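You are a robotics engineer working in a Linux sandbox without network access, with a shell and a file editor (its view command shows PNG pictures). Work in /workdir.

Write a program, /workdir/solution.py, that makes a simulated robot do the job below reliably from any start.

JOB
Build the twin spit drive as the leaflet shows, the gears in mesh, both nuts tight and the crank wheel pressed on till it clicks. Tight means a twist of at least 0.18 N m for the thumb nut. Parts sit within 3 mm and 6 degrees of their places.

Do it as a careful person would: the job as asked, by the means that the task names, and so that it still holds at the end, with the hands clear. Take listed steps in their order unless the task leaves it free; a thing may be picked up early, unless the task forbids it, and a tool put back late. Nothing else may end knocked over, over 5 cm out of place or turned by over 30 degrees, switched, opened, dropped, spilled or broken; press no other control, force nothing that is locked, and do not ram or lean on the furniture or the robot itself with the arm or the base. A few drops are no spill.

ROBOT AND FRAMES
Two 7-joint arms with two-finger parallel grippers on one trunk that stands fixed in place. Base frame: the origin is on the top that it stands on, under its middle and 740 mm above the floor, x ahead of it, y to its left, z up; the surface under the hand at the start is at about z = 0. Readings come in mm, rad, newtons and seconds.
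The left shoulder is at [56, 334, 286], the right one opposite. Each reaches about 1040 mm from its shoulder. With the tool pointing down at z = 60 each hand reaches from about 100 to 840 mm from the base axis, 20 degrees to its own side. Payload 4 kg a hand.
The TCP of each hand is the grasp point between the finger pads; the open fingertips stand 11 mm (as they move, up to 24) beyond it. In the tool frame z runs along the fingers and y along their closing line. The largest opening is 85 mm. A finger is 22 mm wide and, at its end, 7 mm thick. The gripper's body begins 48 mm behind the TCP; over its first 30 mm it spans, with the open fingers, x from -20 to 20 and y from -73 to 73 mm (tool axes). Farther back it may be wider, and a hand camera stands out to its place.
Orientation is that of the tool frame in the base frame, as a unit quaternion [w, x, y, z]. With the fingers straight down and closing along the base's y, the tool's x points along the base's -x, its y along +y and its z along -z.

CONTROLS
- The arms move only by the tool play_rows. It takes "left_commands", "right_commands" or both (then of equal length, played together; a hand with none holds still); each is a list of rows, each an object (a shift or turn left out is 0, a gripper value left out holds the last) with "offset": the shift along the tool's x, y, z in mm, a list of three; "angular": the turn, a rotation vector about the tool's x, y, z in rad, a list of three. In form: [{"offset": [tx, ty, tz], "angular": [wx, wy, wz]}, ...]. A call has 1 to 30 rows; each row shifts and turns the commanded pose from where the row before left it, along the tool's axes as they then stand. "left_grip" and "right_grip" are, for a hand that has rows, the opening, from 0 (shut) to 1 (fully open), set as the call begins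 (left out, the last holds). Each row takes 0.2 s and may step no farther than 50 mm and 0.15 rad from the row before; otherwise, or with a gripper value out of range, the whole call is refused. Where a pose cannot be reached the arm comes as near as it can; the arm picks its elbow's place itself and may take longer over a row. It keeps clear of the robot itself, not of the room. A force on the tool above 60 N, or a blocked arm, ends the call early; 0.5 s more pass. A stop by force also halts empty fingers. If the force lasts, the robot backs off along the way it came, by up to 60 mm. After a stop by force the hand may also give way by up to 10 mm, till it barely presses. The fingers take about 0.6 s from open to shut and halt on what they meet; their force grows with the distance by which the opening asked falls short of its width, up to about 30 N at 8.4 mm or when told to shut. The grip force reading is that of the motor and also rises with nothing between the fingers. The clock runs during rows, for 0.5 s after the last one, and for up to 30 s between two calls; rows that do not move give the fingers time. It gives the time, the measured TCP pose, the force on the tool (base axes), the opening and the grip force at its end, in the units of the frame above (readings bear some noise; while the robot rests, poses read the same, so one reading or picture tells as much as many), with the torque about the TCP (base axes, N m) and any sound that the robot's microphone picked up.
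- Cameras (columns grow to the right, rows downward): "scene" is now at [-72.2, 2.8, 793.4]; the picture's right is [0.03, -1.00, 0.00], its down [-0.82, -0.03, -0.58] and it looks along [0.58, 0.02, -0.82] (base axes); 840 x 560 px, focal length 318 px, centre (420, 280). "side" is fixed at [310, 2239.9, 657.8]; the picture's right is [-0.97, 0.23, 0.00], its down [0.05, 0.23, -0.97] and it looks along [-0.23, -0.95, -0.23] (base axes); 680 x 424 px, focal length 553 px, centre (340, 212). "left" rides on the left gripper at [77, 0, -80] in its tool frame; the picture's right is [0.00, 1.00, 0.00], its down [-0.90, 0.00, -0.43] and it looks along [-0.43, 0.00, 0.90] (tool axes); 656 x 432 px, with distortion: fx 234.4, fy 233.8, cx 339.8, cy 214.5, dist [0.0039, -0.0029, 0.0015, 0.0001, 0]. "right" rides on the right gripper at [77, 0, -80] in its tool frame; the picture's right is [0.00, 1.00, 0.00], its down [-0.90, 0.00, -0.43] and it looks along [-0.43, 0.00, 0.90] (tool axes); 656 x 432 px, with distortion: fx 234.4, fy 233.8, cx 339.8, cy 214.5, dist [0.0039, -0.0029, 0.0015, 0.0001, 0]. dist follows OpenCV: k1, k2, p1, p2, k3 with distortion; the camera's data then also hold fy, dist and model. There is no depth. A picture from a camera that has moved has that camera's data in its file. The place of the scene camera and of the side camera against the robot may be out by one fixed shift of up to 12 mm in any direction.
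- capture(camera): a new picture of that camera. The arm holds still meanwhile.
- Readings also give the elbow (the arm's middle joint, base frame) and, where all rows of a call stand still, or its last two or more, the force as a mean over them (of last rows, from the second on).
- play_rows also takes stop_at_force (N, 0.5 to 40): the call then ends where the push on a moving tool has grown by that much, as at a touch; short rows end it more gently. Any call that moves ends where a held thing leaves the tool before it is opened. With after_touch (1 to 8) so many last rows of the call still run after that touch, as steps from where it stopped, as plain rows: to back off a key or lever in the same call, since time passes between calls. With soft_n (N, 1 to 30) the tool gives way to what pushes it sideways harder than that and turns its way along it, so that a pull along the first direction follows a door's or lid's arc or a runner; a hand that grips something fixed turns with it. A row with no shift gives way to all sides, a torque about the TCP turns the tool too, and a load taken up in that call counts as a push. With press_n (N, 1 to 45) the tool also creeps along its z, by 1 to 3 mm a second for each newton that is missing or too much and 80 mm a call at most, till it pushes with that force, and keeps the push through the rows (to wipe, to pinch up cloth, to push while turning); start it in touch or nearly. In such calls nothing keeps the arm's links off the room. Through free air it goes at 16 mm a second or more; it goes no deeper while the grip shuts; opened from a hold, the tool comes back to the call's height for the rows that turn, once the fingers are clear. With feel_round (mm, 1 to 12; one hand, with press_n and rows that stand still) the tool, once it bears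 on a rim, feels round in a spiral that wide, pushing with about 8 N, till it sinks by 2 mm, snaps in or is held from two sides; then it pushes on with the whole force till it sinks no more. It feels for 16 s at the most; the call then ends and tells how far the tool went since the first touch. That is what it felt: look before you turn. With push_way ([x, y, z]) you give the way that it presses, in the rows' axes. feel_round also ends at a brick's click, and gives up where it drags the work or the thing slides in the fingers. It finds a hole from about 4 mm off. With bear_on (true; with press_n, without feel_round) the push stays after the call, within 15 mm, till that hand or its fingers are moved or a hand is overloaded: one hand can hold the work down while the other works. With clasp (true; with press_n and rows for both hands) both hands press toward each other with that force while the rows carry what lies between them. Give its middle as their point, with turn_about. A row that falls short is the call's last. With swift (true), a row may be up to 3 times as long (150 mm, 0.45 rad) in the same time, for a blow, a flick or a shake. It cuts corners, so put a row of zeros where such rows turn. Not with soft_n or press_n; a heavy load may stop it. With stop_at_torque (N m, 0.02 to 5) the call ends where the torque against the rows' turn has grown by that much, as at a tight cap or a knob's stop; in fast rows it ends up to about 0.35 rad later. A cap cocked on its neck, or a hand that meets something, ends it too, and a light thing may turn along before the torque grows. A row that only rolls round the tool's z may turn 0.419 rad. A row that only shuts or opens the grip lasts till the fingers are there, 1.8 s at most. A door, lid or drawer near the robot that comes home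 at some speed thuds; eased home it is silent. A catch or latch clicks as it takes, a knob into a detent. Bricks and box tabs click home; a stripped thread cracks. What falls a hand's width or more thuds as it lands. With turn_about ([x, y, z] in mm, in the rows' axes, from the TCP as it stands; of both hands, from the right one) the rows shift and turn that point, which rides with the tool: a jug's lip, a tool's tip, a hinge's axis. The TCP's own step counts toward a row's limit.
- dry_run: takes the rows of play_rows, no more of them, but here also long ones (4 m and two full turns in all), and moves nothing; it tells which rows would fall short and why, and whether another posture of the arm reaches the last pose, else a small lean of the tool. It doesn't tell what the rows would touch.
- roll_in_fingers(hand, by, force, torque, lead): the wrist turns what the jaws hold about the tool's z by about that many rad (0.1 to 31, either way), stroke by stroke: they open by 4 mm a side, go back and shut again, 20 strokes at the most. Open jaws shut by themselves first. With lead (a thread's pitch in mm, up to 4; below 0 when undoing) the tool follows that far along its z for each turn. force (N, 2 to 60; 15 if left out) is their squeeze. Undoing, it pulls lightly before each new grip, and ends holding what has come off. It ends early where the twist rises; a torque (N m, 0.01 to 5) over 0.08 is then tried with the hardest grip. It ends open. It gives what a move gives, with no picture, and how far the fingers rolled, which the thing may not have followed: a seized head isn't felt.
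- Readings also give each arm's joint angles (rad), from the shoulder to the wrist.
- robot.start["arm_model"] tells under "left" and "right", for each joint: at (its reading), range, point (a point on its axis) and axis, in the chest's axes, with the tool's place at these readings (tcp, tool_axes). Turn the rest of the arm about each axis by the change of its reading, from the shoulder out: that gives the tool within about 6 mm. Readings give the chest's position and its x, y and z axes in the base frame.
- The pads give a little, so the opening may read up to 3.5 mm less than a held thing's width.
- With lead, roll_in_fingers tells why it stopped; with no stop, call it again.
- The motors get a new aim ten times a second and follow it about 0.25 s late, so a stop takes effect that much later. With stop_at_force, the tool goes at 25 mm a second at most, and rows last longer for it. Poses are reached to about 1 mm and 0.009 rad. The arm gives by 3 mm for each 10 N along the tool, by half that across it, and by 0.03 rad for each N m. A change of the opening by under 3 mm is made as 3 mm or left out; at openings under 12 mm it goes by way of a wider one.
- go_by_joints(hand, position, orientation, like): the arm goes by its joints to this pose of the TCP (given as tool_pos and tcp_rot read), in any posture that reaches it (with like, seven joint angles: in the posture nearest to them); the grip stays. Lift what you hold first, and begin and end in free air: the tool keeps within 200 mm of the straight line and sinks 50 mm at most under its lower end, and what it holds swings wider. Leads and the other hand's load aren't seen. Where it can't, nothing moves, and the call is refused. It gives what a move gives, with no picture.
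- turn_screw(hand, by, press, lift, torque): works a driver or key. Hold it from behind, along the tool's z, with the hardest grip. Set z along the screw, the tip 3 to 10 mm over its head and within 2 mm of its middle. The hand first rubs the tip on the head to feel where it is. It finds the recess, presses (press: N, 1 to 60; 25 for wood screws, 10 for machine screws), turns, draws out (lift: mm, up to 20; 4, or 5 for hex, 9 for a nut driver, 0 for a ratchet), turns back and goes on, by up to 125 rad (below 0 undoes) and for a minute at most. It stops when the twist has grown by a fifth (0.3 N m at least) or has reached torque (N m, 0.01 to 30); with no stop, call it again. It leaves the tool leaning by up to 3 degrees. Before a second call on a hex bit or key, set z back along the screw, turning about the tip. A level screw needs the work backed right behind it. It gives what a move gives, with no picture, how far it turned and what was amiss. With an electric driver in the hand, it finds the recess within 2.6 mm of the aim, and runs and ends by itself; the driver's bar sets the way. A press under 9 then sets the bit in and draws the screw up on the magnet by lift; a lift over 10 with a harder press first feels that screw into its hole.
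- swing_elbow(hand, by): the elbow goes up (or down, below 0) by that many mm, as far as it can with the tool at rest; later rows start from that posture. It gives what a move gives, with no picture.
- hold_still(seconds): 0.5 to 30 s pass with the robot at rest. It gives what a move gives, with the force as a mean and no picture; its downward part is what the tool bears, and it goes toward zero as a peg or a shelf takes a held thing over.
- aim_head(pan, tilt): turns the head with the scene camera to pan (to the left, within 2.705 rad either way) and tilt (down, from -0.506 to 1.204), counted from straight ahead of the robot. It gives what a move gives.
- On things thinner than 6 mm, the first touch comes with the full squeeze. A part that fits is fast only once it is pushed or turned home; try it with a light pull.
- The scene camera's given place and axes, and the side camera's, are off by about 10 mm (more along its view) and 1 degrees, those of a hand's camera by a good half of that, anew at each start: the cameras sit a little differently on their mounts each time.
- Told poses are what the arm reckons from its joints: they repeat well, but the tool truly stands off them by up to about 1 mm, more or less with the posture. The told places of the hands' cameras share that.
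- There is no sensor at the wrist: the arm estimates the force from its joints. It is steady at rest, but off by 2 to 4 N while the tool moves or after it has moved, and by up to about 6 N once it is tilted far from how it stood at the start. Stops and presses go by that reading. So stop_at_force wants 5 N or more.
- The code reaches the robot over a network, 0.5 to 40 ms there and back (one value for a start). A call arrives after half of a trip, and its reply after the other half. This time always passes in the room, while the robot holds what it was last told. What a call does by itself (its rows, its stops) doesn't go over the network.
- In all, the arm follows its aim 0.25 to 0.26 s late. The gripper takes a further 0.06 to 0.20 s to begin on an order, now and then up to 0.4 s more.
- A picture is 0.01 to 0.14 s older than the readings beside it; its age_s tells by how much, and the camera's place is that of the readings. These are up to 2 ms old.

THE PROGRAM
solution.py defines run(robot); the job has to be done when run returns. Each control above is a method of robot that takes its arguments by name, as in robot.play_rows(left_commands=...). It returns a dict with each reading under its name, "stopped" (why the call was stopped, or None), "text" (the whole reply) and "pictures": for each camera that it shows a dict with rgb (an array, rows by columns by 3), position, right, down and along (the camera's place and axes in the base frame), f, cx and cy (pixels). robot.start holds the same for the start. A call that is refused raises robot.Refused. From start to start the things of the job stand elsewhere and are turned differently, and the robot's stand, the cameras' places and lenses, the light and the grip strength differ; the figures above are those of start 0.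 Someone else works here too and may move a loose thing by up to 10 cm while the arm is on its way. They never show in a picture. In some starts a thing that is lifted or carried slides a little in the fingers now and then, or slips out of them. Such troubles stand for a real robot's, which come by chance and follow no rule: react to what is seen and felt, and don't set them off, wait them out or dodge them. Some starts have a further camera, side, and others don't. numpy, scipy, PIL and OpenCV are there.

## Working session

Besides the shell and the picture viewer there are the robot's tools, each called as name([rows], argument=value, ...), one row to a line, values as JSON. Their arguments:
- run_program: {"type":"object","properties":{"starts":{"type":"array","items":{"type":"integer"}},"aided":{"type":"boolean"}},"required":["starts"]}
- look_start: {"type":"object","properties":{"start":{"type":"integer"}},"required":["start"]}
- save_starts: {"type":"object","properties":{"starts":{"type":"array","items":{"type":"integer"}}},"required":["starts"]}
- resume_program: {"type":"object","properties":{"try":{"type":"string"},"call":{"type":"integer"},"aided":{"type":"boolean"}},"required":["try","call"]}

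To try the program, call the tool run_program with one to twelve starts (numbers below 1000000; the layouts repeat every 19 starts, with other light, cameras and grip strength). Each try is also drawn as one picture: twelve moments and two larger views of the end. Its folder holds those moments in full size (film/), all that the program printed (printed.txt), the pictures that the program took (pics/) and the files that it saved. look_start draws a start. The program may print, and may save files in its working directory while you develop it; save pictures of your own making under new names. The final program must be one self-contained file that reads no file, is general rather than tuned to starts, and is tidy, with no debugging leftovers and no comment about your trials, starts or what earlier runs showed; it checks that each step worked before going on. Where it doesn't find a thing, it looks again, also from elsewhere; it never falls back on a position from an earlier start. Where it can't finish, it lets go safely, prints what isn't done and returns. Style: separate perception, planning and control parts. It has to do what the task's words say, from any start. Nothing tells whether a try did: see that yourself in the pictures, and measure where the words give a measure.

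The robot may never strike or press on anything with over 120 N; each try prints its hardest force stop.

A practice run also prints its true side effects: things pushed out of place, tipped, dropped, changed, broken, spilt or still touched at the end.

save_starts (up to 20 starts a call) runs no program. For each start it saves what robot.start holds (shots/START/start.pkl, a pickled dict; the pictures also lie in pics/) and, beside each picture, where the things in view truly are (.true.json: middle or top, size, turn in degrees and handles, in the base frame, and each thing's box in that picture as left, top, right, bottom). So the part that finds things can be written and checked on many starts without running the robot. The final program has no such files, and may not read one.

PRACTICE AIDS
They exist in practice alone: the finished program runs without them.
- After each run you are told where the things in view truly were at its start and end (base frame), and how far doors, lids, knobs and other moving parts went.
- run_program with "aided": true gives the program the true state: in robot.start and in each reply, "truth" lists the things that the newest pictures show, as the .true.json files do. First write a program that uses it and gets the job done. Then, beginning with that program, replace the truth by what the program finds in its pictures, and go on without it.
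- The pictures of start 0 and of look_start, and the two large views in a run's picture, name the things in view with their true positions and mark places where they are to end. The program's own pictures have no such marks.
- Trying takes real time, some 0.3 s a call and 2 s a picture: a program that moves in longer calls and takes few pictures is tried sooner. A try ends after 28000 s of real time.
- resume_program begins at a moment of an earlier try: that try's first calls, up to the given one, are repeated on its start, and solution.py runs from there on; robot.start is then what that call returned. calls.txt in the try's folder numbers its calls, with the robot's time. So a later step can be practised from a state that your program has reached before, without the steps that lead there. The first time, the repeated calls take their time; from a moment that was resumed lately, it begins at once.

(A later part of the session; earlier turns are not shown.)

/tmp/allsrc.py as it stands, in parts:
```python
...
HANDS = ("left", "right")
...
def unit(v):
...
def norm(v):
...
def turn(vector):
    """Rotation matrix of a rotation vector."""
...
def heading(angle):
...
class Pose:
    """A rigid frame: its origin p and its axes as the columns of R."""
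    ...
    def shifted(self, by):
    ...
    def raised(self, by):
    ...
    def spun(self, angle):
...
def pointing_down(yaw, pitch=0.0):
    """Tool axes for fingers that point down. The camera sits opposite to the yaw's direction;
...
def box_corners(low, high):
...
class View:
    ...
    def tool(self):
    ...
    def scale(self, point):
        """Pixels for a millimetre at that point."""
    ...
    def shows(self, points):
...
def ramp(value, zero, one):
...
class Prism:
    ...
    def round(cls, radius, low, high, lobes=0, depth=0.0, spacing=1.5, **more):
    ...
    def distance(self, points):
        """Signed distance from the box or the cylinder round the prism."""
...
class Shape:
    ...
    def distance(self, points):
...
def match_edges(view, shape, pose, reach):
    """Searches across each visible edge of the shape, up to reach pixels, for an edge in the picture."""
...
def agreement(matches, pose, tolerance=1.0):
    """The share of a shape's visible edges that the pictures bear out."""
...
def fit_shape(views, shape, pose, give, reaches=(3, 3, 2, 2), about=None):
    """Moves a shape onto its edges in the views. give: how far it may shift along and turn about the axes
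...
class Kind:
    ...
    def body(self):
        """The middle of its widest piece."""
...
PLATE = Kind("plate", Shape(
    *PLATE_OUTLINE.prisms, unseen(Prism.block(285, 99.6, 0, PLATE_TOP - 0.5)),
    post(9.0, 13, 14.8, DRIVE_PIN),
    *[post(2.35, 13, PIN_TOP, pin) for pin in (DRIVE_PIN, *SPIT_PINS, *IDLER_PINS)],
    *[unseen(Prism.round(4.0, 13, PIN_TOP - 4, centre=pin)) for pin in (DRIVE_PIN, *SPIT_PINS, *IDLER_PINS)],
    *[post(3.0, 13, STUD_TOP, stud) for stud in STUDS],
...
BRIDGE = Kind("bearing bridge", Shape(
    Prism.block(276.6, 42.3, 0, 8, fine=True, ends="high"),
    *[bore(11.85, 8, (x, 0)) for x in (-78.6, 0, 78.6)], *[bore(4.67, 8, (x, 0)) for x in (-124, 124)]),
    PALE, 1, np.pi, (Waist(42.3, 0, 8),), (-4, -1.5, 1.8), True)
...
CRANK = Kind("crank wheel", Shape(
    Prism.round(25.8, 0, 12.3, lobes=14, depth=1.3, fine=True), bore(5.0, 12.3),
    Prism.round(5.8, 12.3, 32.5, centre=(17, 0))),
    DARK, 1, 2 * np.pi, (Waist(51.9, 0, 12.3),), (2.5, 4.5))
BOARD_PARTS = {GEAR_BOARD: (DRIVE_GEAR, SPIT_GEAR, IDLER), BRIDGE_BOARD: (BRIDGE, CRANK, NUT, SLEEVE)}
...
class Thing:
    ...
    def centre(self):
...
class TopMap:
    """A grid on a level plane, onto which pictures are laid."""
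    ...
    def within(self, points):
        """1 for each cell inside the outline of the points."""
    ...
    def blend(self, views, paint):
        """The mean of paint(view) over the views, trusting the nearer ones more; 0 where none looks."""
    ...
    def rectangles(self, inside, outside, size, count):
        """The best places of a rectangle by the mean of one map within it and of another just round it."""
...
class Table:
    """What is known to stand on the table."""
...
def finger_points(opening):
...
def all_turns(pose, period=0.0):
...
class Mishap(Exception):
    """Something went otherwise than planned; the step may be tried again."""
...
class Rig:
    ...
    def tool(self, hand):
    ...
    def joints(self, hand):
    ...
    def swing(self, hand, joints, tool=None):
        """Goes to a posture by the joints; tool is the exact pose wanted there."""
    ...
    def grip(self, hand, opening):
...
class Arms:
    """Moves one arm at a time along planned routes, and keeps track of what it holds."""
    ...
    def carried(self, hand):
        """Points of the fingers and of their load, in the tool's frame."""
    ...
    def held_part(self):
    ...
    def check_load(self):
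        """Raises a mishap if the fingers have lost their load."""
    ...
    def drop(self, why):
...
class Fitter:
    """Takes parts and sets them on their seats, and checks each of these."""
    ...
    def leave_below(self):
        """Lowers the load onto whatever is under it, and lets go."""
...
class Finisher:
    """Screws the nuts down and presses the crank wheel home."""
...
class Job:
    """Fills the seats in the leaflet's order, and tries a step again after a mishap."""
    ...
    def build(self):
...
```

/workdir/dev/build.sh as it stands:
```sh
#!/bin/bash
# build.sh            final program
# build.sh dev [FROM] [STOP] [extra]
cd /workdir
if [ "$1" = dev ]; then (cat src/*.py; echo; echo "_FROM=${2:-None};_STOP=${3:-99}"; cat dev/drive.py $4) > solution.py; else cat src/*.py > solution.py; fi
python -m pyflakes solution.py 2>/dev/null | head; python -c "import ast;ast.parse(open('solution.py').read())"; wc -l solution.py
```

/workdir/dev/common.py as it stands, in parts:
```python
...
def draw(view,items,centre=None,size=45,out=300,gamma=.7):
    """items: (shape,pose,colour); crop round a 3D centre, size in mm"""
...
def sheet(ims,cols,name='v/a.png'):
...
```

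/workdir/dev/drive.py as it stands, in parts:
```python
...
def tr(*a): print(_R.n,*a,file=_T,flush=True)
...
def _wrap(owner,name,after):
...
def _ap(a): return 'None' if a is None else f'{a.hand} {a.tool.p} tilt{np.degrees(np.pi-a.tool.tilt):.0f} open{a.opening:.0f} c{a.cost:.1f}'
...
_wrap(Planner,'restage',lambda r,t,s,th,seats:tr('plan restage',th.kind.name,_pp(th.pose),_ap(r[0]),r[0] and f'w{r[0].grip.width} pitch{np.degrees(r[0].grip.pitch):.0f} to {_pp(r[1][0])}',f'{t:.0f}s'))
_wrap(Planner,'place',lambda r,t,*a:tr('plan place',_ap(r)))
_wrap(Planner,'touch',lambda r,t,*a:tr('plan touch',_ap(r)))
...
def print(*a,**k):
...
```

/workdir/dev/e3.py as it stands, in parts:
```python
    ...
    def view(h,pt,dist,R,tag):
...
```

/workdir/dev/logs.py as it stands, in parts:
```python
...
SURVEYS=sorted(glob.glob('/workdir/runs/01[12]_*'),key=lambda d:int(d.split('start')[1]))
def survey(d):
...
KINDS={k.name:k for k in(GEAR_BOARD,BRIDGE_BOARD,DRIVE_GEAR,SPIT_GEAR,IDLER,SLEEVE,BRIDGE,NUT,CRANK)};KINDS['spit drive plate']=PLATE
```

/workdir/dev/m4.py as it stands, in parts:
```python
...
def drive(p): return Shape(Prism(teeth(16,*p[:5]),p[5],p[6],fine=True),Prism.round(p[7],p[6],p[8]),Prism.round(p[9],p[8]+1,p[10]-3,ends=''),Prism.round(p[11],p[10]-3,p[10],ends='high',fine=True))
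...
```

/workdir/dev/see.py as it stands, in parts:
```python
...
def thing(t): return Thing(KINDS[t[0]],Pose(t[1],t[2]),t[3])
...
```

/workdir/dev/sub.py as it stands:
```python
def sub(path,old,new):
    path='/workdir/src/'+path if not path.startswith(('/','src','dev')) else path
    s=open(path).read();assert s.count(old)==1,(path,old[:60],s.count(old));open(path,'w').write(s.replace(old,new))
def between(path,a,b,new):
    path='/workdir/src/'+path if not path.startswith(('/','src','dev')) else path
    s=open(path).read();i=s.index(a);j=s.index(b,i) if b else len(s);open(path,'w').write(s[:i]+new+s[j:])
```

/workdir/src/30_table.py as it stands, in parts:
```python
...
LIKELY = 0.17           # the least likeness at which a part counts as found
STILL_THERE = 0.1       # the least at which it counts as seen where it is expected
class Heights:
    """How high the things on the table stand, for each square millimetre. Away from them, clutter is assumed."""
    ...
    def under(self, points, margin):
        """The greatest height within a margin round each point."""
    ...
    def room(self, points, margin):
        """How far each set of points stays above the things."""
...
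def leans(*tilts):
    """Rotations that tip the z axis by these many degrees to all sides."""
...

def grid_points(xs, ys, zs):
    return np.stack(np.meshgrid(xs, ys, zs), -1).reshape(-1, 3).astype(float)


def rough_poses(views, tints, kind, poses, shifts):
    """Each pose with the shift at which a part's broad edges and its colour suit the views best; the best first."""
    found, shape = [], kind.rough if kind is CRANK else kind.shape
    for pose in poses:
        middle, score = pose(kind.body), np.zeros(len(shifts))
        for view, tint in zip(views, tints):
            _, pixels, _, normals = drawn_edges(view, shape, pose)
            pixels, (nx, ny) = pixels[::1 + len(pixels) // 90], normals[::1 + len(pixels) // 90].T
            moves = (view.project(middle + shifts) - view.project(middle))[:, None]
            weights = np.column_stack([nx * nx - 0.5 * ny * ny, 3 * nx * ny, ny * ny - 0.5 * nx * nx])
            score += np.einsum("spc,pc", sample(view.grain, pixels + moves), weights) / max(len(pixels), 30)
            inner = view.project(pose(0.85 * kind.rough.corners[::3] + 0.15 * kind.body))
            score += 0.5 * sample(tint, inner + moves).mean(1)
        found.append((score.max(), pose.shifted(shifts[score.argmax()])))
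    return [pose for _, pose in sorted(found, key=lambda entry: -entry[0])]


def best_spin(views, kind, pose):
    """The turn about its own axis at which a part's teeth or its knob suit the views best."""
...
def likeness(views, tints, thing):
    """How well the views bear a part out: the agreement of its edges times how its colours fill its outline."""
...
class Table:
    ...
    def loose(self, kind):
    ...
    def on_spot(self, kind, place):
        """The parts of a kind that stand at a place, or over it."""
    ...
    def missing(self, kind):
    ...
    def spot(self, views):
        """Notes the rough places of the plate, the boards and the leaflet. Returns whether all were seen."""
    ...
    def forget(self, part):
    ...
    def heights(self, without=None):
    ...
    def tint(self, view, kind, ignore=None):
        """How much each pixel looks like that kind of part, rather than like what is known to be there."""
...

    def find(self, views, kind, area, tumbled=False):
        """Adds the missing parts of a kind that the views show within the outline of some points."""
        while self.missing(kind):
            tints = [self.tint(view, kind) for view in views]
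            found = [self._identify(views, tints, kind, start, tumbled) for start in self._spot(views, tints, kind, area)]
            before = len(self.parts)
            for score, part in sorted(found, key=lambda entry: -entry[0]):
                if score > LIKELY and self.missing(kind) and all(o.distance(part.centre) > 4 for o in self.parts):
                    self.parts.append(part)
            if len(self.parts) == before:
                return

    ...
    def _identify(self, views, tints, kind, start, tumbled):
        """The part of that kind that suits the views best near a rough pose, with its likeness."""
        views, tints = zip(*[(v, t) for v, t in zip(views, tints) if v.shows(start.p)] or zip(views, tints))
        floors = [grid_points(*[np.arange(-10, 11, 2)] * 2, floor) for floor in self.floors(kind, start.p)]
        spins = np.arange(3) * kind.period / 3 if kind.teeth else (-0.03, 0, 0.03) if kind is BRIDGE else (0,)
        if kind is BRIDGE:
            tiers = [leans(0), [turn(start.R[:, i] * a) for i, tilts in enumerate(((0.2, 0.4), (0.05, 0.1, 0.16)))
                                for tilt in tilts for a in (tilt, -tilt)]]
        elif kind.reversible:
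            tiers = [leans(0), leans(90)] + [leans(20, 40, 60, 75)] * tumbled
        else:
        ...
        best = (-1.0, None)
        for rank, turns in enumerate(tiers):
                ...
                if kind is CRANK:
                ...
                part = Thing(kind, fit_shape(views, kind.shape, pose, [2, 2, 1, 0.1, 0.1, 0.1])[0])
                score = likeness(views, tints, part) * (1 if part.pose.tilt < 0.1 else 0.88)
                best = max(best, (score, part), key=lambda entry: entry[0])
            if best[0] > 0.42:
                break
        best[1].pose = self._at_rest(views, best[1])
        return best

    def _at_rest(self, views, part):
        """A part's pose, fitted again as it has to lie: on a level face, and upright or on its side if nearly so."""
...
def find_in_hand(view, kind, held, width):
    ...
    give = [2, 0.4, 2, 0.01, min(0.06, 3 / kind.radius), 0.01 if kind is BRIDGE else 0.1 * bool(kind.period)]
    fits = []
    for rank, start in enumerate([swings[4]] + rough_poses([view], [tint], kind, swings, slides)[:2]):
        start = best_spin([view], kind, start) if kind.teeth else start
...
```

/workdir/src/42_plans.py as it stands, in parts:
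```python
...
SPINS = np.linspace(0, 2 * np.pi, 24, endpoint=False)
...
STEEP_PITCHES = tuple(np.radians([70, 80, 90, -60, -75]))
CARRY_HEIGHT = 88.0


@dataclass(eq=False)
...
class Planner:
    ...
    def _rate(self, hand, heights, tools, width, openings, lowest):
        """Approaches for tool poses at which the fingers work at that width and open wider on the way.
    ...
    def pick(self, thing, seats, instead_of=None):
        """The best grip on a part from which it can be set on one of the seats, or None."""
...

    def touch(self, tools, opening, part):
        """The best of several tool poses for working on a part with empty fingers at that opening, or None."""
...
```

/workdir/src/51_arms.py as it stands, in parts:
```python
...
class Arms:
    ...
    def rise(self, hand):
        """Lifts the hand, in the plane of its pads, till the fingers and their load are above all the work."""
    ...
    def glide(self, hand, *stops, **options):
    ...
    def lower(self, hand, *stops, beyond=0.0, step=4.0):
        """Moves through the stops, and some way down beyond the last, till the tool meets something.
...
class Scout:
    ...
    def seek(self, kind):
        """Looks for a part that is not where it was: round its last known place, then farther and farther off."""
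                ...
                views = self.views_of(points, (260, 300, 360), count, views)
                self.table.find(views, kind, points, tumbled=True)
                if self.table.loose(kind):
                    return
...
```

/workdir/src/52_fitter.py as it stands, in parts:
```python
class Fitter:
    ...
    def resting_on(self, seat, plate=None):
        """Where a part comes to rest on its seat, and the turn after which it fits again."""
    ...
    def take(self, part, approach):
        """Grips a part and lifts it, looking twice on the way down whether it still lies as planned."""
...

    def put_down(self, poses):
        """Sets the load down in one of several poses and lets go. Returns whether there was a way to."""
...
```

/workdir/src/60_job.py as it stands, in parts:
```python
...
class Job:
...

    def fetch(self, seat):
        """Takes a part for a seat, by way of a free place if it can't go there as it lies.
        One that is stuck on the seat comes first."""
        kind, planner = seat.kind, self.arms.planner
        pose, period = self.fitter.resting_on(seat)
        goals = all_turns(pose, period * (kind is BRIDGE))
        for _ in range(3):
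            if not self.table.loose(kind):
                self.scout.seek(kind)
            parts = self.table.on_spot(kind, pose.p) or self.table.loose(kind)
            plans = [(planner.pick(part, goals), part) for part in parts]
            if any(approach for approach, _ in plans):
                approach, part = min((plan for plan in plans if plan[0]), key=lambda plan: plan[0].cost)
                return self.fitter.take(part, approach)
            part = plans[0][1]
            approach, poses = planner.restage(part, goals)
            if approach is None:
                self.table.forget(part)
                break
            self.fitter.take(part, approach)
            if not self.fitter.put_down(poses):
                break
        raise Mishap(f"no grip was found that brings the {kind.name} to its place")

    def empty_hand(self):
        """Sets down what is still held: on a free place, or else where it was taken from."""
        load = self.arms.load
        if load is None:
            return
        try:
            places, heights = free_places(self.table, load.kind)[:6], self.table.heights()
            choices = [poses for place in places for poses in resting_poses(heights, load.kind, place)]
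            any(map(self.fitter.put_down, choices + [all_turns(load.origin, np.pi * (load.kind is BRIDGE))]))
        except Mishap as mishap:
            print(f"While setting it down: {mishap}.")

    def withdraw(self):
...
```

View /workdir/v/a.png

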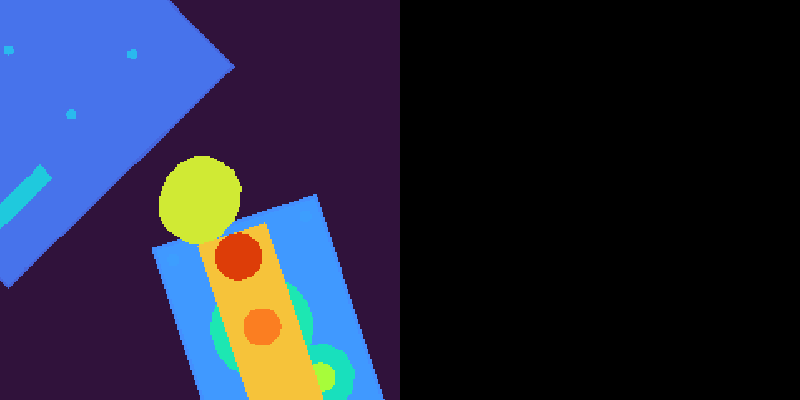

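```bash
cd /workdir; cat dev/f2.py; python - <<'EOF'
import json,glob
f=glob.glob('/workdir/shots/37/pics/*scene.true.json')[0]
d=json.load(open(f));print(type(d),list(d)[:5] if isinstance(d,dict) else '')
for t in (d['things'] if 'things' in d else d.values()):
    if 'crank' in str(t): print(t)
EOF
cat dev/tr.py dev/brief.sh dev/see.py
```

```text
from logs import *
sel=sys.argv[1:];ims=[]
for d in SURVEYS:
    s=int(d.split('start')[1])
    if sel and str(s) not in sel: continue
    first,V,plate,T=survey(d);t0=time.time()
    for v in V: v.screens=[]
    pp,lf,bs=pickle.load(open(f'/tmp/sv/b{s}','rb'))
    tb=Table();tb.plate=Thing(PLATE,pp);tb.leaflet=lf;tb.boards=[Thing(KINDS[n],p) for n,p in bs]
    B=[v for v in V if v.tag=='board'];out=[]
    for b,W in zip(tb.boards,(B[:3],B[3:])):
        area=b.pose(box_corners((-175,-135,0),(175,135,10)))
        for k in BOARD_PARTS[b.kind]:
            tb.find(W,k,area);o=k.name[:5]+' MISSING'*tb.missing(k)
            for th in tb.loose(k):
                mid=th.pose(Z*k.height/2);t=min([t for t in T if t['name']==k.name],key=lambda t:norm(mid-t['centre']));e=norm(mid-t['centre'])
                L=likeness(W,[tb.tint(v,k,th) for v in W],th)
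                o+=f" {L:.2f}"+(f"(e{e:.1f} {np.degrees(th.pose.tilt):.0f}/{t['tilt']:.0f})" if e>2 or abs(np.degrees(th.pose.tilt)-t['tilt'])>2.5 else '')
            out.append(o)
    pickle.dump([(p.kind.name,p.pose) for p in tb.parts],open(f'/tmp/sv/p{s}','wb'))
    print(s,round(time.time()-t0),' | '.join(out),flush=True)
<class 'dict'> ['time_s', 'things']
{'name': 'crank wheel', 'centre': [604.0, 323.0, 27.0], 'size': [49.0, 52.0, 34.0], 'yaw': 157.0, 'tilt': 0, 'foot_top_z': [10.0, 44.0], 'box': [322, 253, 338, 268]}
from logs import *
d,name,a,b=sys.argv[1],sys.argv[2],int(sys.argv[3]),int(sys.argv[4]);last=None
for r in records(d):
    if r[0]=='call' and a<=r[1]<=b:
        o=[(t['centre'],t.get('tilt'),t.get('yaw')) for t in r[4].get('truth',[]) if t['name'].startswith(name)]
        if o and o!=last: print(r[1],o);last=o
#!/bin/bash
# one line per step
python - "$@" <<'PY'
import sys,re
for d in sys.argv[1:]:
    print(d);out=''
    for l in open(d+'/trace.txt'):
        n,l=l.rstrip().split(' ',1);l=l.strip();w=l.split()
        if l.startswith('==='): print(out);out=f"{n} {w[3][:5]} t{w[-3].split('.')[0]}:"
        elif l.startswith('calibrate'): out+=' cal '+re.search(r'y\S+ (\S+)',l)[1]
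        elif l.startswith('follow'): out+=' '+w[-1]
        elif l.startswith('inhand'):
            m=re.search(r'\[(.*)\] -> \[(.*)\] pitch (\S+)->(\S+) roll \S+ a(\S+)',l);a,b=[list(map(float,m[i].split())) for i in(1,2)]
            out+=f" h{m[5][1:]}"+(f"({b[0]-a[0]:+.1f},{b[2]-a[2]:+.1f},{float(m[4])-float(m[3]):+.0f})" if max(abs(b[0]-a[0]),abs(b[2]-a[2]),abs(float(m[4])-float(m[3]))/2)>1 else '')
        elif l.startswith('gap'): out+=f' g{w[1]}' if float(w[1])>1.2 else ''
        elif l.startswith('on_post'): m=re.search(r'\[(.*)\] t(\S+) L(\S+)',l);out+=f" P{float(m[1].split()[2]):.1f}/{m[3][1:]}"
        elif l.startswith('plan p') and 'tilt0' not in l: out+=' '+w[1]+('None' if 'None' in l else re.search(r'tilt\d+',l)[0][4:])
        elif 'POOR' in l: out+=' POOR'
        elif l.startswith('. roll'): out+=' R'+re.search(r'rolled: (-?\d+\.\d)',l)[1]+'!'*('asked' in l)
        elif 'press_n' in l: out+=' W'+re.search(r'press_n: (\d+)',l)[1]
        elif l.startswith('PRINT') and 'is on' not in l: out+=f' [{n} {l[6:70]}]'
        elif l.startswith('find') and out[:1].isdigit(): out+=' find'+'-'*('[]' in l)
        if 'heard' in l: out+=' <'+re.search(r"heard: ([^']*)",l)[1]+'>'
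    print(out)
PY
from logs import *
def replay(d):
    """yields (n, tag, view, table, extra) for each fit that the run made"""
    L={};R={};views=[];truth={}
    for r in records(d):
        if r[0]=='start':
            R.update(r[1]);L=L or {c:Lens() for c in r[1]['pictures']}
        elif r[0]=='call':
            R.update(r[4])
            if r[2]=='capture':
                c=r[3]['camera'];v=View(r[4]['pictures'][c],L[c],R.get(c+'_grip_width'));v.cam=c;v.n=r[1];v.truth=r[4].get('truth',[]);views=views[-5:]+[v]
        elif r[0]=='see':
            st=r[3];T=Table();th=[Thing(KINDS[n] if n!='plate' else PLATE,Pose(p,Q),f) for n,p,Q,f in st['things']]
            T.plate,T.boards,T.parts=th[0],th[1:3],th[3:];T.leaflet=Pose(*st['leaflet'])
            for c,(e,cal,w) in st['lenses'].items(): L[c].error,L[c].calibrated,L[c].woods=e,cal,list(w)
            T.views=views;T.R=R
            yield r[1],r[2],views[-1],T,r[4:]
def thing(t): return Thing(KINDS[t[0]],Pose(t[1],t[2]),t[3])
def picture(n,tag,v,T,x,out=320):
    if tag=='inhand': k=KINDS[x[0]];th=Thing(k,v.tool@Pose(*x[2]))
    elif tag=='find': return None
    else: th=thing(x[0])
    return label(draw(v,[(th.kind.shape,th.pose,(255,0,255))],th.centre,min(150,th.kind.radius*1.3+14),out),f'{n} {tag}')
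if __name__=='__main__':
    want=list(map(int,sys.argv[2:]));ims=[]
    for n,tag,v,T,x in replay(sys.argv[1]):
        if n>max(want): break
        if n in want:
            if tag=='find':
                if x[1]: ims+=[label(draw(w,[(p.kind.shape,p.pose,(255,0,255)) for p in T.parts],None,out=1,gamma=.9),f'{w.n} find') for w in T.views[-x[1]:]];want.remove(n);want.append(-1)
            else: ims.append(picture(n,tag,v,T,x))
    sheet(ims,min(len(ims),2 if ims[0].shape[1]>400 else 4))
```

```bash
cd /workdir; export OMP_NUM_THREADS=1 OPENBLAS_NUM_THREADS=1; cat > /tmp/e2.py <<'EOF'
from sub import *
sub('30_table.py','''    """Each pose with the shift at which a part's broad edges and its colour suit the views best; the best first."""
    found, shape = [], kind.rough if kind is CRANK else kind.shape
    for pose in poses:
''','''    """Each pose with the shift at which a part's broad edges and its colour suit the views best; the best first.
    The shifts to choose from are the same for all poses, or given for each."""
    found, shape = [], kind.rough if kind is CRANK else kind.shape
    for pose, shifts in zip(poses, np.broadcast_to(shifts, (len(poses), *shifts.shape[-2:]))):
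''')
between('30_table.py','    def find(self, views','    def _at_rest(','''    def misfit(self, part):
        """How far a part would hover over what is known to be there, or be sunk into it."""
        corners = part.corners
        return abs(min([corners[:, 2].min()] + [t.distance(corners).min() for t in self.things if t is not part]))

    def find(self, views, kind, area, tumbled=False):
        """Adds the missing parts of a kind that the views show within the outline of some points."""
        while self.missing(kind):
            tints, ground = [self.tint(view, kind) for view in views], Heights(self.things, self.leaflet, area)
            found = [self._identify(views, tints, ground, kind, start, tumbled)
                     for start in self._spot(views, tints, ground, kind, area)]
            before = len(self.parts)
            for score, part in sorted(found, key=lambda entry: -entry[0]):
                if score > LIKELY and self.missing(kind) and all(o.distance(part.centre) > 4 for o in self.parts):
                    self.parts.append(part)
            if len(self.parts) == before:
                return

    def review(self, views, area):
        """Looks anew for the loose parts in an area that the views don't bear out. One that isn't found keeps its place."""
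        for part in [part for part in self.parts if not part.fitted]:
            near = [view for view in views if view.shows(part.corners).all() and view.scale(part.centre) > 0.6]
            if near and likeness(near, [self.tint(view, part.kind, part) for view in near], part) < STILL_THERE:
                self.parts.remove(part)
                count = len(self.parts)
                self.find(views, part.kind, area, tumbled=True)
                self.parts += [part] * (len(self.parts) == count)

    def _spot(self, views, tints, ground, kind, area):
        """Rough poses of patches with a part's colours and size."""
        paint = dict(zip(views, tints)).get
        grid = TopMap(area.min(0)[:2], area.max(0)[:2], 4 if kind is BRIDGE else 2, 0)
        level = cv2.GaussianBlur(ground.under(grid.points, 0), (0, 0), 5)
        grid.points[..., 2] = level + (20 if kind is BRIDGE else kind.body[2])
        layer = grid.blend(views, paint) * grid.within(area)
        if kind is BRIDGE:
            return [pose for pose, _ in grid.rectangles(layer, -layer, (276, 42), 1)]
        reach = 1.2 * kind.radius + 8
        away = norm(np.stack(np.meshgrid(*[np.arange(-(reach // 2), reach // 2 + 1) * 2] * 2), -1))
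        disc, ring = away < 0.85 * kind.radius, (away > reach - 5) & (away < reach)
        scores, found = cv2.filter2D(layer, -1, (disc / disc.sum() - 0.6 * ring / ring.sum()).astype(np.float32)), []
        while len(found) <= self.missing(kind) and scores.max() > 0.15:
            found.append(Pose(grid.points[np.unravel_index(scores.argmax(), scores.shape)]))
            scores[norm((grid.points - found[-1].p)[..., :2]) < kind.radius + 6] = 0
        return found

    def _identify(self, views, tints, ground, kind, start, tumbled):
        """The part of that kind that suits the views best near a rough pose, with its likeness.
        It is tried on each level face there, and sunk from above onto whatever stands there."""
        views, tints = zip(*[(v, t) for v, t in zip(views, tints) if v.shows(start.p)] or zip(views, tints))
        level = grid_points(*[np.arange(-10, 11, 2)] * 2, 0)
        floors = [level + Z * floor for floor in self.floors(kind, start.p)]
        spins = np.arange(3) * kind.period / 3 if kind.teeth else (-0.03, 0, 0.03) if kind is BRIDGE else (0,)
        best = (-1.0, None)
        for rank, turns in enumerate(likely_leans(kind, start, tumbled)):
            poses = [Pose(start.p - R @ kind.body, R @ start.R).spun(spin) for R in turns for spin in spins]
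            poses = [pose.raised(-pose(kind.shape.corners)[:, 2].min()) for pose in poses]
            searches = [(np.concatenate(floors), 3)] if rank else [(shifts, 1) for shifts in floors]
            if tumbled:
                sunk = [level - Z * ground.room(pose(kind.shape.corners[::3]) + level[:, None], 0)[:, None] for pose in poses]
                searches.append((np.array(sunk), 2))
            for pose in (p for shifts, count in searches for p in rough_poses(views, tints, kind, poses, shifts)[:count]):
                part = self._settled(views, kind, pose)
                doubt = 0.12 * (part.pose.tilt > 0.1) + 0.3 * ramp(self.misfit(part), 2, 5)
                best = max(best, (likeness(views, tints, part) * (1 - doubt), part), key=lambda entry: entry[0])
            if best[0] > 0.42:
                break
        return best

    def _settled(self, views, kind, pose):
        """A part fitted to the views from a rough pose."""
        give = np.array([2, 2, 1, 0.1, 0.1, 0.1]) * (1 if pose.tilt > 0.01 else np.array([1, 1, 0, 0, 0, 1]))
        if kind is CRANK:
            pose = best_spin(views, kind, fit_shape(views, kind.rough, pose, give * [1, 1, 1, 1, 1, 0], (3, 2))[0])
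        if pose.tilt > 0.01:
            pose = fit_shape(views, kind.shape, pose, give)[0]
        return Thing(kind, self._at_rest(views, Thing(kind, pose)))

''')
sub('30_table.py','''def grid_points(xs''','''def likely_leans(kind, start, tumbled):
    """Groups of the ways in which a part may lean from an upright pose, the likeliest first."""
    if kind is BRIDGE:
        tilts = ((0.2, 0.4) + (0.6, 0.9, 1.2, 1.57) * tumbled, (0.05, 0.1, 0.16) + (0.22, 0.3) * tumbled)
        return [leans(0), [turn(start.R[:, i] * a) for i in (0, 1) for tilt in tilts[i] for a in (tilt, -tilt)]]
    if kind.reversible:
        return [leans(0), leans(90)] + [leans(20, 40, 60, 75)] * tumbled
    return [leans(0), leans(11, 22, 34, 46)] + [leans(60, 75, 90, 105, 120, 135, 150, 165, 180)] * tumbled


def grid_points(xs''')
sub('51_arms.py','''                self.table.find(views, kind, points, tumbled=True)
''','''                self.table.review(views, points)
                self.table.find(views, kind, points, tumbled=True)
''')
# ---- shove
sub('42_plans.py','''    def touch(self''','''    def shove(self, thing):
        """A push with shut fingers that brings a part to where it has more room: the approach and the push, or None."""
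        around, corners, found = self.table.heights(thing), thing.corners[::2], []
        for bearing in SPINS:
            way = heading(bearing)
            steps = np.arange(5, SHOVE + 1, 5)[:, None, None] * way
            if around.room(corners + steps, 0).min() < -2.5:
                continue
            crowding = sum(around.room(corners + steps[-1], margin) < -2.5 for margin in (6, 14, 24))
            for quarter, pitch in itertools.product(range(4), (0.0, 0.4)):
                R = pointing_down(bearing + quarter * np.pi / 2, pitch)
                fingers = finger_points(0) @ R.T
                tips = fingers[fingers[:, 2] < fingers[:, 2].min() + 16]
                behind = ((thing.centre - corners) @ way).max() + (tips @ way).max() + 4
                place = thing.centre - behind * way - tips.mean(0)
                place[2] += 2.5 - around.room(place + fingers + steps - steps[0], 3).min()
                if (place + tips)[:, 2].min() < thing.centre[2] + 2:
                    found.append((Pose(place, R), steps[-1, 0], 3 * crowding + 3 * pitch))
        if not found:
            return None, None
        tools, pushes, costs = zip(*found)
        lowest = np.array([tool.p[2] - 30 for tool in tools])
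        plans = [(approach.cost + cost, approach, push) for hand in HANDS for approach, push, cost
                 in zip(self._rate(hand, self.table.heights(), tools, 0, (0,), lowest), pushes, costs) if approach]
        return min(plans, key=lambda plan: plan[0], default=(0, None, None))[1:]

    def touch(self''')
sub('42_plans.py','CARRY_HEIGHT = 88.0\n','CARRY_HEIGHT = 88.0\nSHOVE = 40.0\n')
sub('52_fitter.py','''    def put_down(self''','''    def shove(self, part, approach, push):
        """Pushes a part along with the shut fingers. Where it comes to lie has to be looked for."""
        self.arms.reach(approach, 0)
        self.table.forget(part)
        if self.arms.lower(approach.hand, approach.tool.raised(45), approach.tool) < 2.5:
            self.arms.glide(approach.hand, approach.tool.shifted(push), step=4, stop_at_force=8)
            self.arms.glide(approach.hand, self.rig.tool(approach.hand).shifted(-5 * unit(push)))
        self.arms.rise(approach.hand)

    def put_down(self''')
between('60_job.py','    def fetch(','    def empty_hand','''    def fetch(self, seat):
        """Takes a part for a seat, after moving it if it can't go there as it lies. One that is stuck on the seat comes first."""
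        kind = seat.kind
        pose, period = self.fitter.resting_on(seat)
        goals = all_turns(pose, period * (kind is BRIDGE))
        for _ in range(4):
            if not self.table.loose(kind):
                self.scout.seek(kind)
            parts = self.table.on_spot(kind, pose.p) or self.table.loose(kind)
            plans = [(self.arms.planner.pick(part, goals), part) for part in parts]
            if any(approach for approach, _ in plans):
                approach, part = min((plan for plan in plans if plan[0]), key=lambda plan: plan[0].cost)
                return self.fitter.take(part, approach)
            if not any(self.restage(part, goals) for part in parts) and not any(map(self.shove, parts)):
                for part in parts:
                    self.table.forget(part)
                break
        raise Mishap(f"no grip was found that brings the {kind.name} to its place")

    def restage(self, part, goals):
        """Moves a part to a free place, turning it over as need be. Returns whether there was a way to."""
        approach, poses = self.arms.planner.restage(part, goals)
        if approach:
            self.fitter.take(part, approach)
            if not self.fitter.put_down(poses):
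                raise Mishap(f"the {part.kind.name} can't be set down as it is held")
        return approach is not None

    def shove(self, part):
        """Pushes a part out to where it has more room. Returns whether there was a way to."""
        approach, push = self.arms.planner.shove(part)
        if approach:
            self.fitter.shove(part, approach, push)
        return approach is not None

''')
sub('dev/drive.py',"_wrap(Planner,'place'","_wrap(Planner,'shove',lambda r,t,s,th:tr('plan shove',_ap(r[0]),r[1],f'{t:.0f}s'))\n_wrap(Planner,'place'")
EOF
PYTHONPATH=dev python /tmp/e2.py; dev/build.sh; cd dev; (python f2.py 0 1 3 5 21 25 26 27 > /tmp/f2a.txt 2>&1 &  python f2.py 28 29 30 31 32 34 36 37 > /tmp/f2b.txt 2>&1; wait); cat /tmp/f2a.txt /tmp/f2b.txt | cut -c1-300
```

```text
2399 solution.py
0 15 drive 0.42 | spit  0.40 0.39 | idler 0.46 0.42 | beari 0.59 | crank 0.33 | thumb 0.47(e1.3 12/9) 0.33 | space 0.46 0.22
1 17 drive 0.46 | spit  0.46 0.39(e2.1 0/0) | idler 0.39 0.37 | beari 0.66 | crank 0.39 | thumb 0.52 0.47 | space 0.44 0.32
3 17 drive 0.40 | spit  0.43(e2.0 0/0) 0.45 | idler 0.41 0.41 | beari 0.53 | crank 0.45 | thumb 0.49 0.49 | space 0.34 0.31
5 16 beari 0.66 | crank 0.45(e2.1 0/0) | thumb 0.52 0.51 | space 0.41 0.38 | drive 0.42 | spit  0.45(e2.0 0/0) 0.46(e2.0 14/14) | idler 0.45 0.39
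21 18 drive 0.35 | spit  0.42(e2.1 16/16) 0.39(e2.3 16/17) | idler 0.35 0.29(e2.7 2/0) | beari 0.61 | crank 0.42 | thumb 0.59 0.47 | space 0.32 0.31
25 12 drive 0.43 | spit  0.49(e2.5 0/0) 0.46(e2.0 0/0) | idler 0.42 0.41 | beari 0.70 | crank 0.48 | thumb 0.51 0.44 | space 0.57 0.51
26 19 drive 0.43 | spit  0.45(e2.3 0/0) 0.40(e2.2 0/0) | idler 0.35 0.33 | beari 0.55 | crank 0.36 | thumb 0.58 0.37 | space 0.40 0.29
27 26 drive 0.28 | spit  MISSING 0.30 | idler 0.22 0.24(e2.2 26/29) | beari 0.41 | crank 0.31 | thumb 0.35 0.29(e2.3 0/9) | space 0.26 0.20(e2.0 0/0)
28 12 drive 0.51 | spit  0.51 0.45(e2.1 0/0) | idler 0.42 0.37 | beari 0.67 | crank 0.35 | thumb 0.46 0.40 | space 0.39 0.38
29 8 drive 0.49 | spit  0.49(e2.4 0/0) 0.48(e2.2 0/0) | idler 0.46 0.44 | beari 0.77 | crank 0.55 | thumb 0.62 0.58 | space 0.50 0.52
30 13 drive 0.44 | spit  0.46(e2.2 0/0) 0.42(e2.4 0/0) | idler 0.45(e2.1 0/0) 0.35(e2.6 22/22) | beari 0.67 | crank 0.48 | thumb 0.61 0.55 | space 0.49 0.40
31 18 beari 0.59 | crank 0.30 | thumb 0.45 0.39 | space 0.36 0.41 | drive 0.42 | spit  0.41(e3.7 1/0) 0.39(e2.6 0/0) | idler 0.39(e2.3 0/0) 0.32(e2.5 24/25)
32 16 beari 0.51 | crank 0.38 | thumb 0.54 0.52 | space 0.41 0.38 | drive 0.42 | spit  0.27(e2.3 0/0) 0.20(e2.2 17/17) | idler 0.42 0.33(e2.1 22/21)
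34 17 drive 0.40 | spit  0.43(e2.1 0/0) 0.38 | idler 0.42(e2.3 0/0) 0.35 | beari 0.46(e2.1 0/0) | crank 0.32 | thumb 0.44 0.42 | space 0.40 0.37
36 10 drive 0.52 | spit  0.47(e2.1 0/0) 0.46 | idler 0.49 0.44 | beari 0.74(e2.3 0/0) | crank 0.45(e2.7 19/19) | thumb 0.60(e2.5 0/0) 0.40(e3.4 49/48) | space 0.52(e2.5 0/0) 0.51(e2.2 0/0)
37 17 drive 0.49 | spit  0.54 0.51 | idler 0.45 0.41 | beari 0.42(e2.1 0/0) | crank 0.36(e2.1 0/0) | thumb 0.40(e2.3 0/0) 0.29(e2.4 44/43) | space 0.30(e2.2 0/0) 0.26
```

```bash
cd /workdir/dev; export OMP_NUM_THREADS=1 OPENBLAS_NUM_THREADS=1; cat > f3.py <<'EOF'
from logs import *
import allsrc
s=int(sys.argv[1]);k=KINDS[sys.argv[2]];d=[d for d in SURVEYS if d.endswith(f'start{s}')][0]
first,V,plate,T=survey(d);pp,lf,bs=pickle.load(open(f'/tmp/sv/b{s}','rb'))
tb=Table();tb.plate=Thing(PLATE,pp);tb.leaflet=lf;tb.boards=[Thing(KINDS[n],p) for n,p in bs]
B=[v for v in V if v.tag=='board'];i=[k in BOARD_PARTS[b.kind] for b in tb.boards].index(True);b=tb.boards[i];W=(B[:3],B[3:])[i]
area=b.pose(box_corners((-175,-135,0),(175,135,10)))
for kk in BOARD_PARTS[b.kind]:
    if kk is k: break
    tb.find(W,kk,area)
f=Table._identify;ims=[]
def g(self,views,tints,*a):
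    r=f(self,views,tints,*a);p=r[1];print('cand',round(r[0],2),p.centre,np.degrees(p.pose.tilt),'misfit',self.misfit(p),'agree',agreement([match_edges(v,k.shape,p.pose,2) for v in views],p.pose))
    for v,t in zip(views,tints):
        ims.append(draw(v,[(k.shape,p.pose,(255,0,255))],p.centre,50,200));w=copy.copy(v);w.rgb=np.dstack([t*255]*3).astype('u1');ims.append(draw(w,[],p.centre,50,200))
    return r
Table._identify=g;tb.find(W,k,area)
print([(t['centre'],t['tilt']) for t in T if t['name']==k.name]);sheet(ims[:18],6)
EOF
python f3.py 27 "spit gear"
```

```text
cand 0.3 [ 479.503 -280.107   14.4  ] 0.0 misfit 0.0 agree 0.3430168073083463
cand 0.15 [ 560.623 -437.746   16.624] 16.266186326445307 misfit 3.773652940959579 agree 0.3955111248732794
cand 0.01 [ 420.582 -423.03    25.325] 47.16622934555278 misfit 4.990651785082928 agree 0.1842672296455227
cand 0.15 [ 560.623 -437.746   16.624] 16.266186326445307 misfit 3.773652940959579 agree 0.3955111248732794
cand 0.01 [ 420.582 -423.03    25.325] 47.16622934555278 misfit 4.990651785082928 agree 0.1842672296455227
[([564.0, -441.0, 28.0], 17), ([479.0, -280.0, 31.0], 0)]
```

View /workdir/v/a.png

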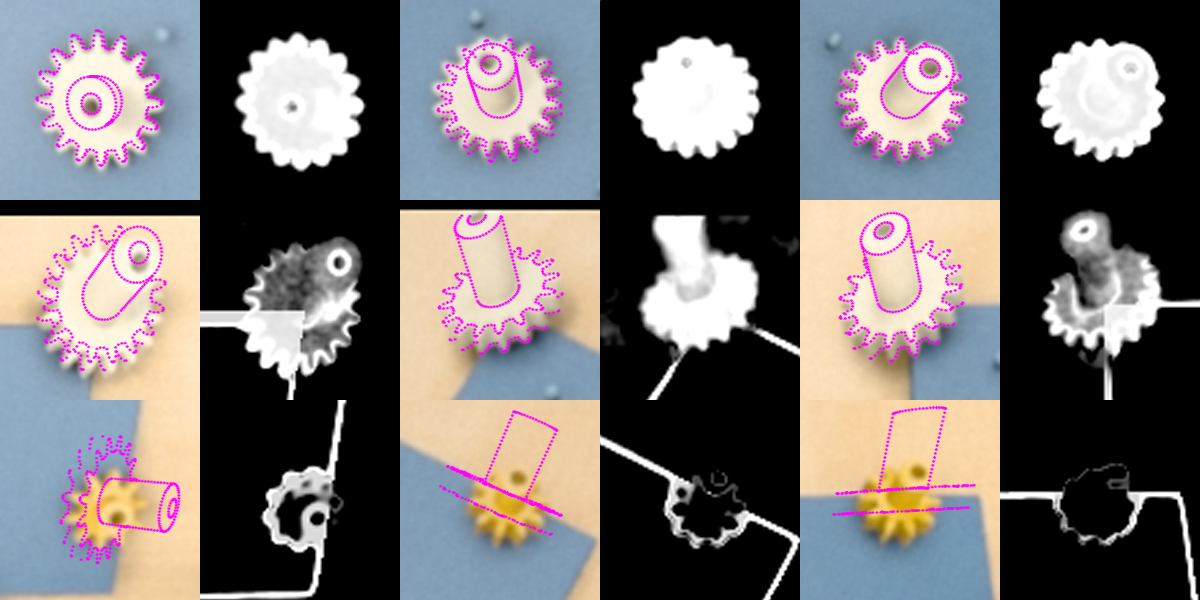

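```bash
cd /workdir; export OMP_NUM_THREADS=1 OPENBLAS_NUM_THREADS=1; cat > /tmp/e3.py <<'EOF'
from sub import *
sub('30_table.py','''                doubt = 0.12 * (part.pose.tilt > 0.1) + 0.3 * ramp(self.misfit(part), 2, 5)
                best = max(best, (likeness(views, tints, part) * (1 - doubt), part), key=lambda entry: entry[0])
            if best[0] > 0.42:
                break
        return best
''','''                score = likeness(views, tints, part)
                fits.append((score * (1 - 0.12 * (part.pose.tilt > 0.1) - 0.3 * ramp(self.misfit(part), 2.5, 6)), score, part))
            if max(fit[0] for fit in fits) > 0.42:
                break
        return max(fits, key=lambda fit: fit[0])[1:]
''')
sub('30_table.py','''        best = (-1.0, None)
        for rank, turns''','''        fits = []
        for rank, turns''')
EOF
PYTHONPATH=dev python /tmp/e3.py; cat > dev/drops.py <<'EOF'


# ---------------------------------------------------------------- drop test (development only)
_DROPS=2
_rng=None;_left={}
_travel=Arms.travel;_insert=Fitter.insert;_armed=[False]
def _ins(s,seat):
    _armed[0]=_left.setdefault(seat,_DROPS if seat.kind.count==1 else _DROPS-1+(seat.spot[0]>0)*0)>0;_armed[1:]=[seat]
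    try: return _insert(s,seat)
    finally: _armed[0]=False
Fitter.insert=_ins
def _tv(s,hand,joints,tool=None):
    global _rng
    if _armed[0] and s.load and s.load.hand==hand:
        _rng=_rng or np.random.default_rng(int(abs(s.table.plate.pose.p[0])*1000))
        _armed[0]=False;_left[_armed[1]]-=1
        route=s.planner.route(hand,joints,s.carried(hand),0)
        if route:
            q=[s.rig.joints(hand)]+route;u=_rng.random()*len(route);i=int(u)
            try:
                for leg in route[:i]+[q[i]+(u-i)*(q[i+1]-q[i])]: s.rig.swing(hand,leg)
            except Refusal: pass
            s.check_load()
            t=s.rig.tool(hand);s.rig.glide(hand,Pose(t.p+Z*_rng.uniform(5,25),turn(heading(_rng.uniform(0,7))*_rng.uniform(0,.25))@t.R))
            print('DROP',s.load.kind.name,s.held_part.centre.round())
            s.rig.grip(hand,s.load.width+14);s.drop('was dropped for the test')
    return _travel(s,hand,joints,tool)
Arms.travel=_tv
Finisher.tighten=lambda s,seat,nut:None
_fill2=Job.fill
def _f2(job,seat):
    try: return _fill2(job,seat)
    except Mishap as m:
        print('FAILED',m)
        if job.arms.load: job.fitter.leave_below()
Job.fill=_f2
EOF
dev/build.sh dev None 99 dev/drops.py
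```

```text
2537 solution.py
```

run_program(starts=[38,48], aided=true)

```text
start 38: the program ran to its end; ended at 3160 s after 1148 calls; force stops 0; side effects: spit drive spacer0 on the floor; picture: runs/017_start38/film.png
truly, at the start (base frame, mm): spit drive plate middle [468.0, -11.0, 30.0], turned 153.0 degrees; spit gear middle [507.0, -431.0, 31.0], turned 54.0 degrees; idler gear middle [387.0, -394.0, 22.0], turned -124.0 degrees; drive gear middle [442.0, -201.0, 35.0], turned 113.0 degrees; idler gear middle [365.0, -286.0, 22.0], turned 129.0 degrees; spit gear middle [539.0, -212.0, 31.0], turned -178.0 degrees; spacer sleeve middle [460.0, 468.0, 9.0], turned -179.0 degrees; spacer sleeve middle [497.0, 351.0, 23.0], turned -144.0 degrees; bearing bridge middle [399.0, 312.0, 24.0], turned 94.0 degrees; thumb nut middle [528.0, 278.0, 18.0], turned -159.0 degrees; thumb nut middle [546.0, 362.0, 17.0], turned 159.0 degrees; crank wheel middle [550.0, 443.0, 25.0], turned 4.0 degrees; gear board middle [444.0, -306.0, 9.0], turned 83.0 degrees; bridge board middle [457.0, 316.0, 10.0], turned 94.0 degrees; spit drive leaflet middle [181.0, 11.0, 133.0], turned 87.0 degrees
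truly, at the end (base frame, mm): spit drive plate middle [468.0, -11.0, 30.0], turned 153.0 degrees; spit gear middle [400.0, 27.0, 36.0], turned 148.0 degrees; drive gear middle [471.0, -7.0, 40.0], turned 95.0 degrees; spit gear middle [541.0, -43.0, 36.0], turned -163.0 degrees; spacer sleeve middle [1674.0, 660.0, -731.0], turned -65.0 degrees; spacer sleeve middle [581.0, -64.0, 28.0], turned -109.0 degrees; bearing bridge middle [471.0, -8.0, 41.0], turned 153.0 degrees; thumb nut middle [359.0, 48.0, 63.0], turned 169.0 degrees; thumb nut middle [650.0, 266.0, 7.0], turned -92.0 degrees; crank wheel middle [471.0, -7.0, 70.0], turned -58.0 degrees; green t-shirt middle [310.0, -633.0, 32.0], its own corners (two of the hem, then the upper outer ends) [[305.0, -554.0, 1.0], [314.0, -626.0, 1.0], [211.0, -682.0, 1.0], [386.0, -578.0, 1.0]], the middle of its top edge [287.0, -717.0, 5.0], 20% lying open
test.
94 DROP spit gear [ 499. -116.  109.]
95 Trying again: the spit gear was dropped for the test.
130 DROP spit gear [524. -81. 106.]
131 Trying again: the spit gear was dropped for the test.
163 Trying again: the idler gear can't reach its place as it is held.
179 Trying again: the idler gear can't reach its place as it is held.
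189 Trying again: the idler gear is no longer where it was.
199 DROP idler gear [425. -21. 120.]
200 Trying again: the idler gear was dropped for the test.
235 DROP idler gear [456. -76. 101.]
236 Trying again: the idler gear was dropped for the test.
290 DROP spacer sleeve [462. 190. 120.]
291 Trying again: the spacer sleeve was dropped for the test.
301 Trying again: the spacer sleeve can't reach its place as it is held.
301 Trying again: the spacer sleeve can't reach its place as it is held.
301 Trying again: the spacer sleeve can't reach its place as it is held.
301 Trying again: the spacer sleeve can't reach its place as it is held.
301 Trying again: the spacer sleeve can't reach its place as it is held.
301 Trying again: the spacer sleeve can't reach its place as it is held.
301 Trying again: the spacer sleeve can't reach its place as it is held.
301 FAILED the spacer sleeve could not be fitted
323 DROP spacer sleeve [692. 396. 176.]
324 Trying again: the spacer sleeve was dropped for the test.
341 Trying again: no grip was found that brings the spacer sleeve to its place.
363 Trying again: the spacer sleeve lies otherwise than it seemed.
392 DROP bearing bridge [461. 155. 101.]
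393 Trying again: the bearing bridge was dropped for the test.
412 DROP bearing bridge [475.  20. 106.]
413 Trying again: the bearing bridge was dropped for the test.
451 DROP thumb nut [529. 289. 111.]
452 Trying again: the thumb nut was dropped for the test.
533 DROP thumb nut [651. 265.  98.]
534 Trying again: the thumb nut was dropped for the test.
614 Trying again: no thumb nut was found.
695 Trying again: no thumb nut was found.
775 Trying again: no thumb nut was found.
853 Trying again: no thumb nut was found.
931 Trying again: no thumb nut was found.
1011 Trying again: no thumb nut was found.
1089 Trying again: no thumb nut was found.
1089 FAILED the thumb nut could not be fitted
1101 DROP crank wheel [558. 207.  97.]
1102 Trying again: the crank wheel was dropped for the test.
1120 DROP crank wheel [551. 170. 119.]
1121 Trying again: the crank wheel was dropped for the test.
1148 The spit drive is built.
1148 real 6274 cpu 907 sim 3159.8

start 48: the program ran to its end; ended at 1961 s after 722 calls; force stops 0; side effects: spit drive spacer1 on the floor; picture: runs/017_start48/film.png
truly, at the start (base frame, mm): spit drive plate middle [517.0, 118.0, 30.0], turned -54.0 degrees; spit gear middle [245.0, -161.0, 31.0], turned 65.0 degrees; idler gear middle [209.0, -63.0, 22.0], turned -161.0 degrees; drive gear middle [385.0, -103.0, 35.0], turned -2.0 degrees; idler gear middle [274.0, 15.0, 22.0], turned 89.0 degrees; spit gear middle [407.0, -7.0, 31.0], turned 53.0 degrees; spacer sleeve middle [739.0, 234.0, 9.0], turned 19.0 degrees; spacer sleeve middle [729.0, 369.0, 23.0], turned 51.0 degrees; bearing bridge middle [718.0, 425.0, 24.0], turned 27.0 degrees; thumb nut middle [768.0, 325.0, 17.0], turned 113.0 degrees; thumb nut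 middle [772.0, 270.0, 9.0], turned -23.0 degrees; crank wheel middle [857.0, 416.0, 27.0], turned 128.0 degrees; spit drive leaflet middle [406.0, 481.0, 133.0], turned 62.0 degrees; gear board middle [311.0, -51.0, 9.0], turned 53.0 degrees; bridge board middle [744.0, 374.0, 10.0], turned 27.0 degrees
truly, at the end (base frame, mm): spit drive plate middle [517.0, 118.0, 30.0], turned -54.0 degrees; spit gear middle [560.0, 52.0, 36.0], turned 110.0 degrees; idler gear middle [556.0, 98.0, 27.0], turned -165.0 degrees; drive gear middle [514.0, 116.0, 40.0], turned -12.0 degrees; idler gear middle [510.0, 162.0, 27.0], turned 138.0 degrees; spit gear middle [467.0, 180.0, 36.0], turned 93.0 degrees; spacer sleeve middle [587.0, 16.0, 28.0], turned -6.0 degrees; spacer sleeve middle [989.0, -282.0, -731.0], turned -35.0 degrees; bearing bridge middle [514.0, 115.0, 41.0], turned -54.0 degrees; thumb nut middle [440.0, 216.0, 63.0], turned 0.0 degrees; thumb nut middle [587.0, 16.0, 63.0], turned -55.0 degrees; crank wheel middle [514.0, 116.0, 70.0], turned 35.0 degrees; spit drive leaflet middle [406.0, 481.0, 133.0], turned 62.0 degrees
36 DROP drive gear [484.  42. 113.]
37 Trying again: the drive gear was dropped for the test.
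57 DROP drive gear [493.  84. 119.]
58 Trying again: the drive gear was dropped for the test.
93 DROP spit gear [443.   4. 118.]
94 Trying again: the spit gear was dropped for the test.
129 DROP spit gear [459.  76. 113.]
130 Trying again: the spit gear was dropped for the test.
164 DROP idler gear [544.  94. 104.]
165 Trying again: the idler gear was dropped for the test.
201 DROP idler gear [515. 130. 104.]
202 Trying again: the idler gear was dropped for the test.
237 DROP spacer sleeve [692. 186. 115.]
238 Trying again: the spacer sleeve was dropped for the test.
305 Trying again: no grip was found that brings the spacer sleeve to its place.
332 Trying again: no spacer sleeve was found.
361 Trying again: no spacer sleeve was found.
390 Trying again: no spacer sleeve was found.
419 Trying again: no spacer sleeve was found.
447 Trying again: no spacer sleeve was found.
476 Trying again: no spacer sleeve was found.
505 Trying again: no spacer sleeve was found.
505 FAILED the spacer sleeve could not be fitted
517 DROP bearing bridge [614. 201. 117.]
518 Trying again: the bearing bridge was dropped for the test.
536 DROP bearing bridge [590. 179. 120.]
537 Trying again: the bearing bridge was dropped for the test.
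574 DROP thumb nut [590.  23. 111.]
575 Trying again: the thumb nut was dropped for the test.
575 Trying again: no grip was found that brings the thumb nut to its place.
640 DROP thumb nut [519. 221. 136.]
641 Trying again: the thumb nut was dropped for the test.
679 DROP crank wheel [829. 385. 120.]
680 Trying again: the crank wheel was dropped for the test.
696 DROP crank wheel [702. 222. 108.]
697 Trying again: the crank wheel was dropped for the test.
722 The spit drive is built.
722 real 3694 cpu 542 sim 1961.3
```

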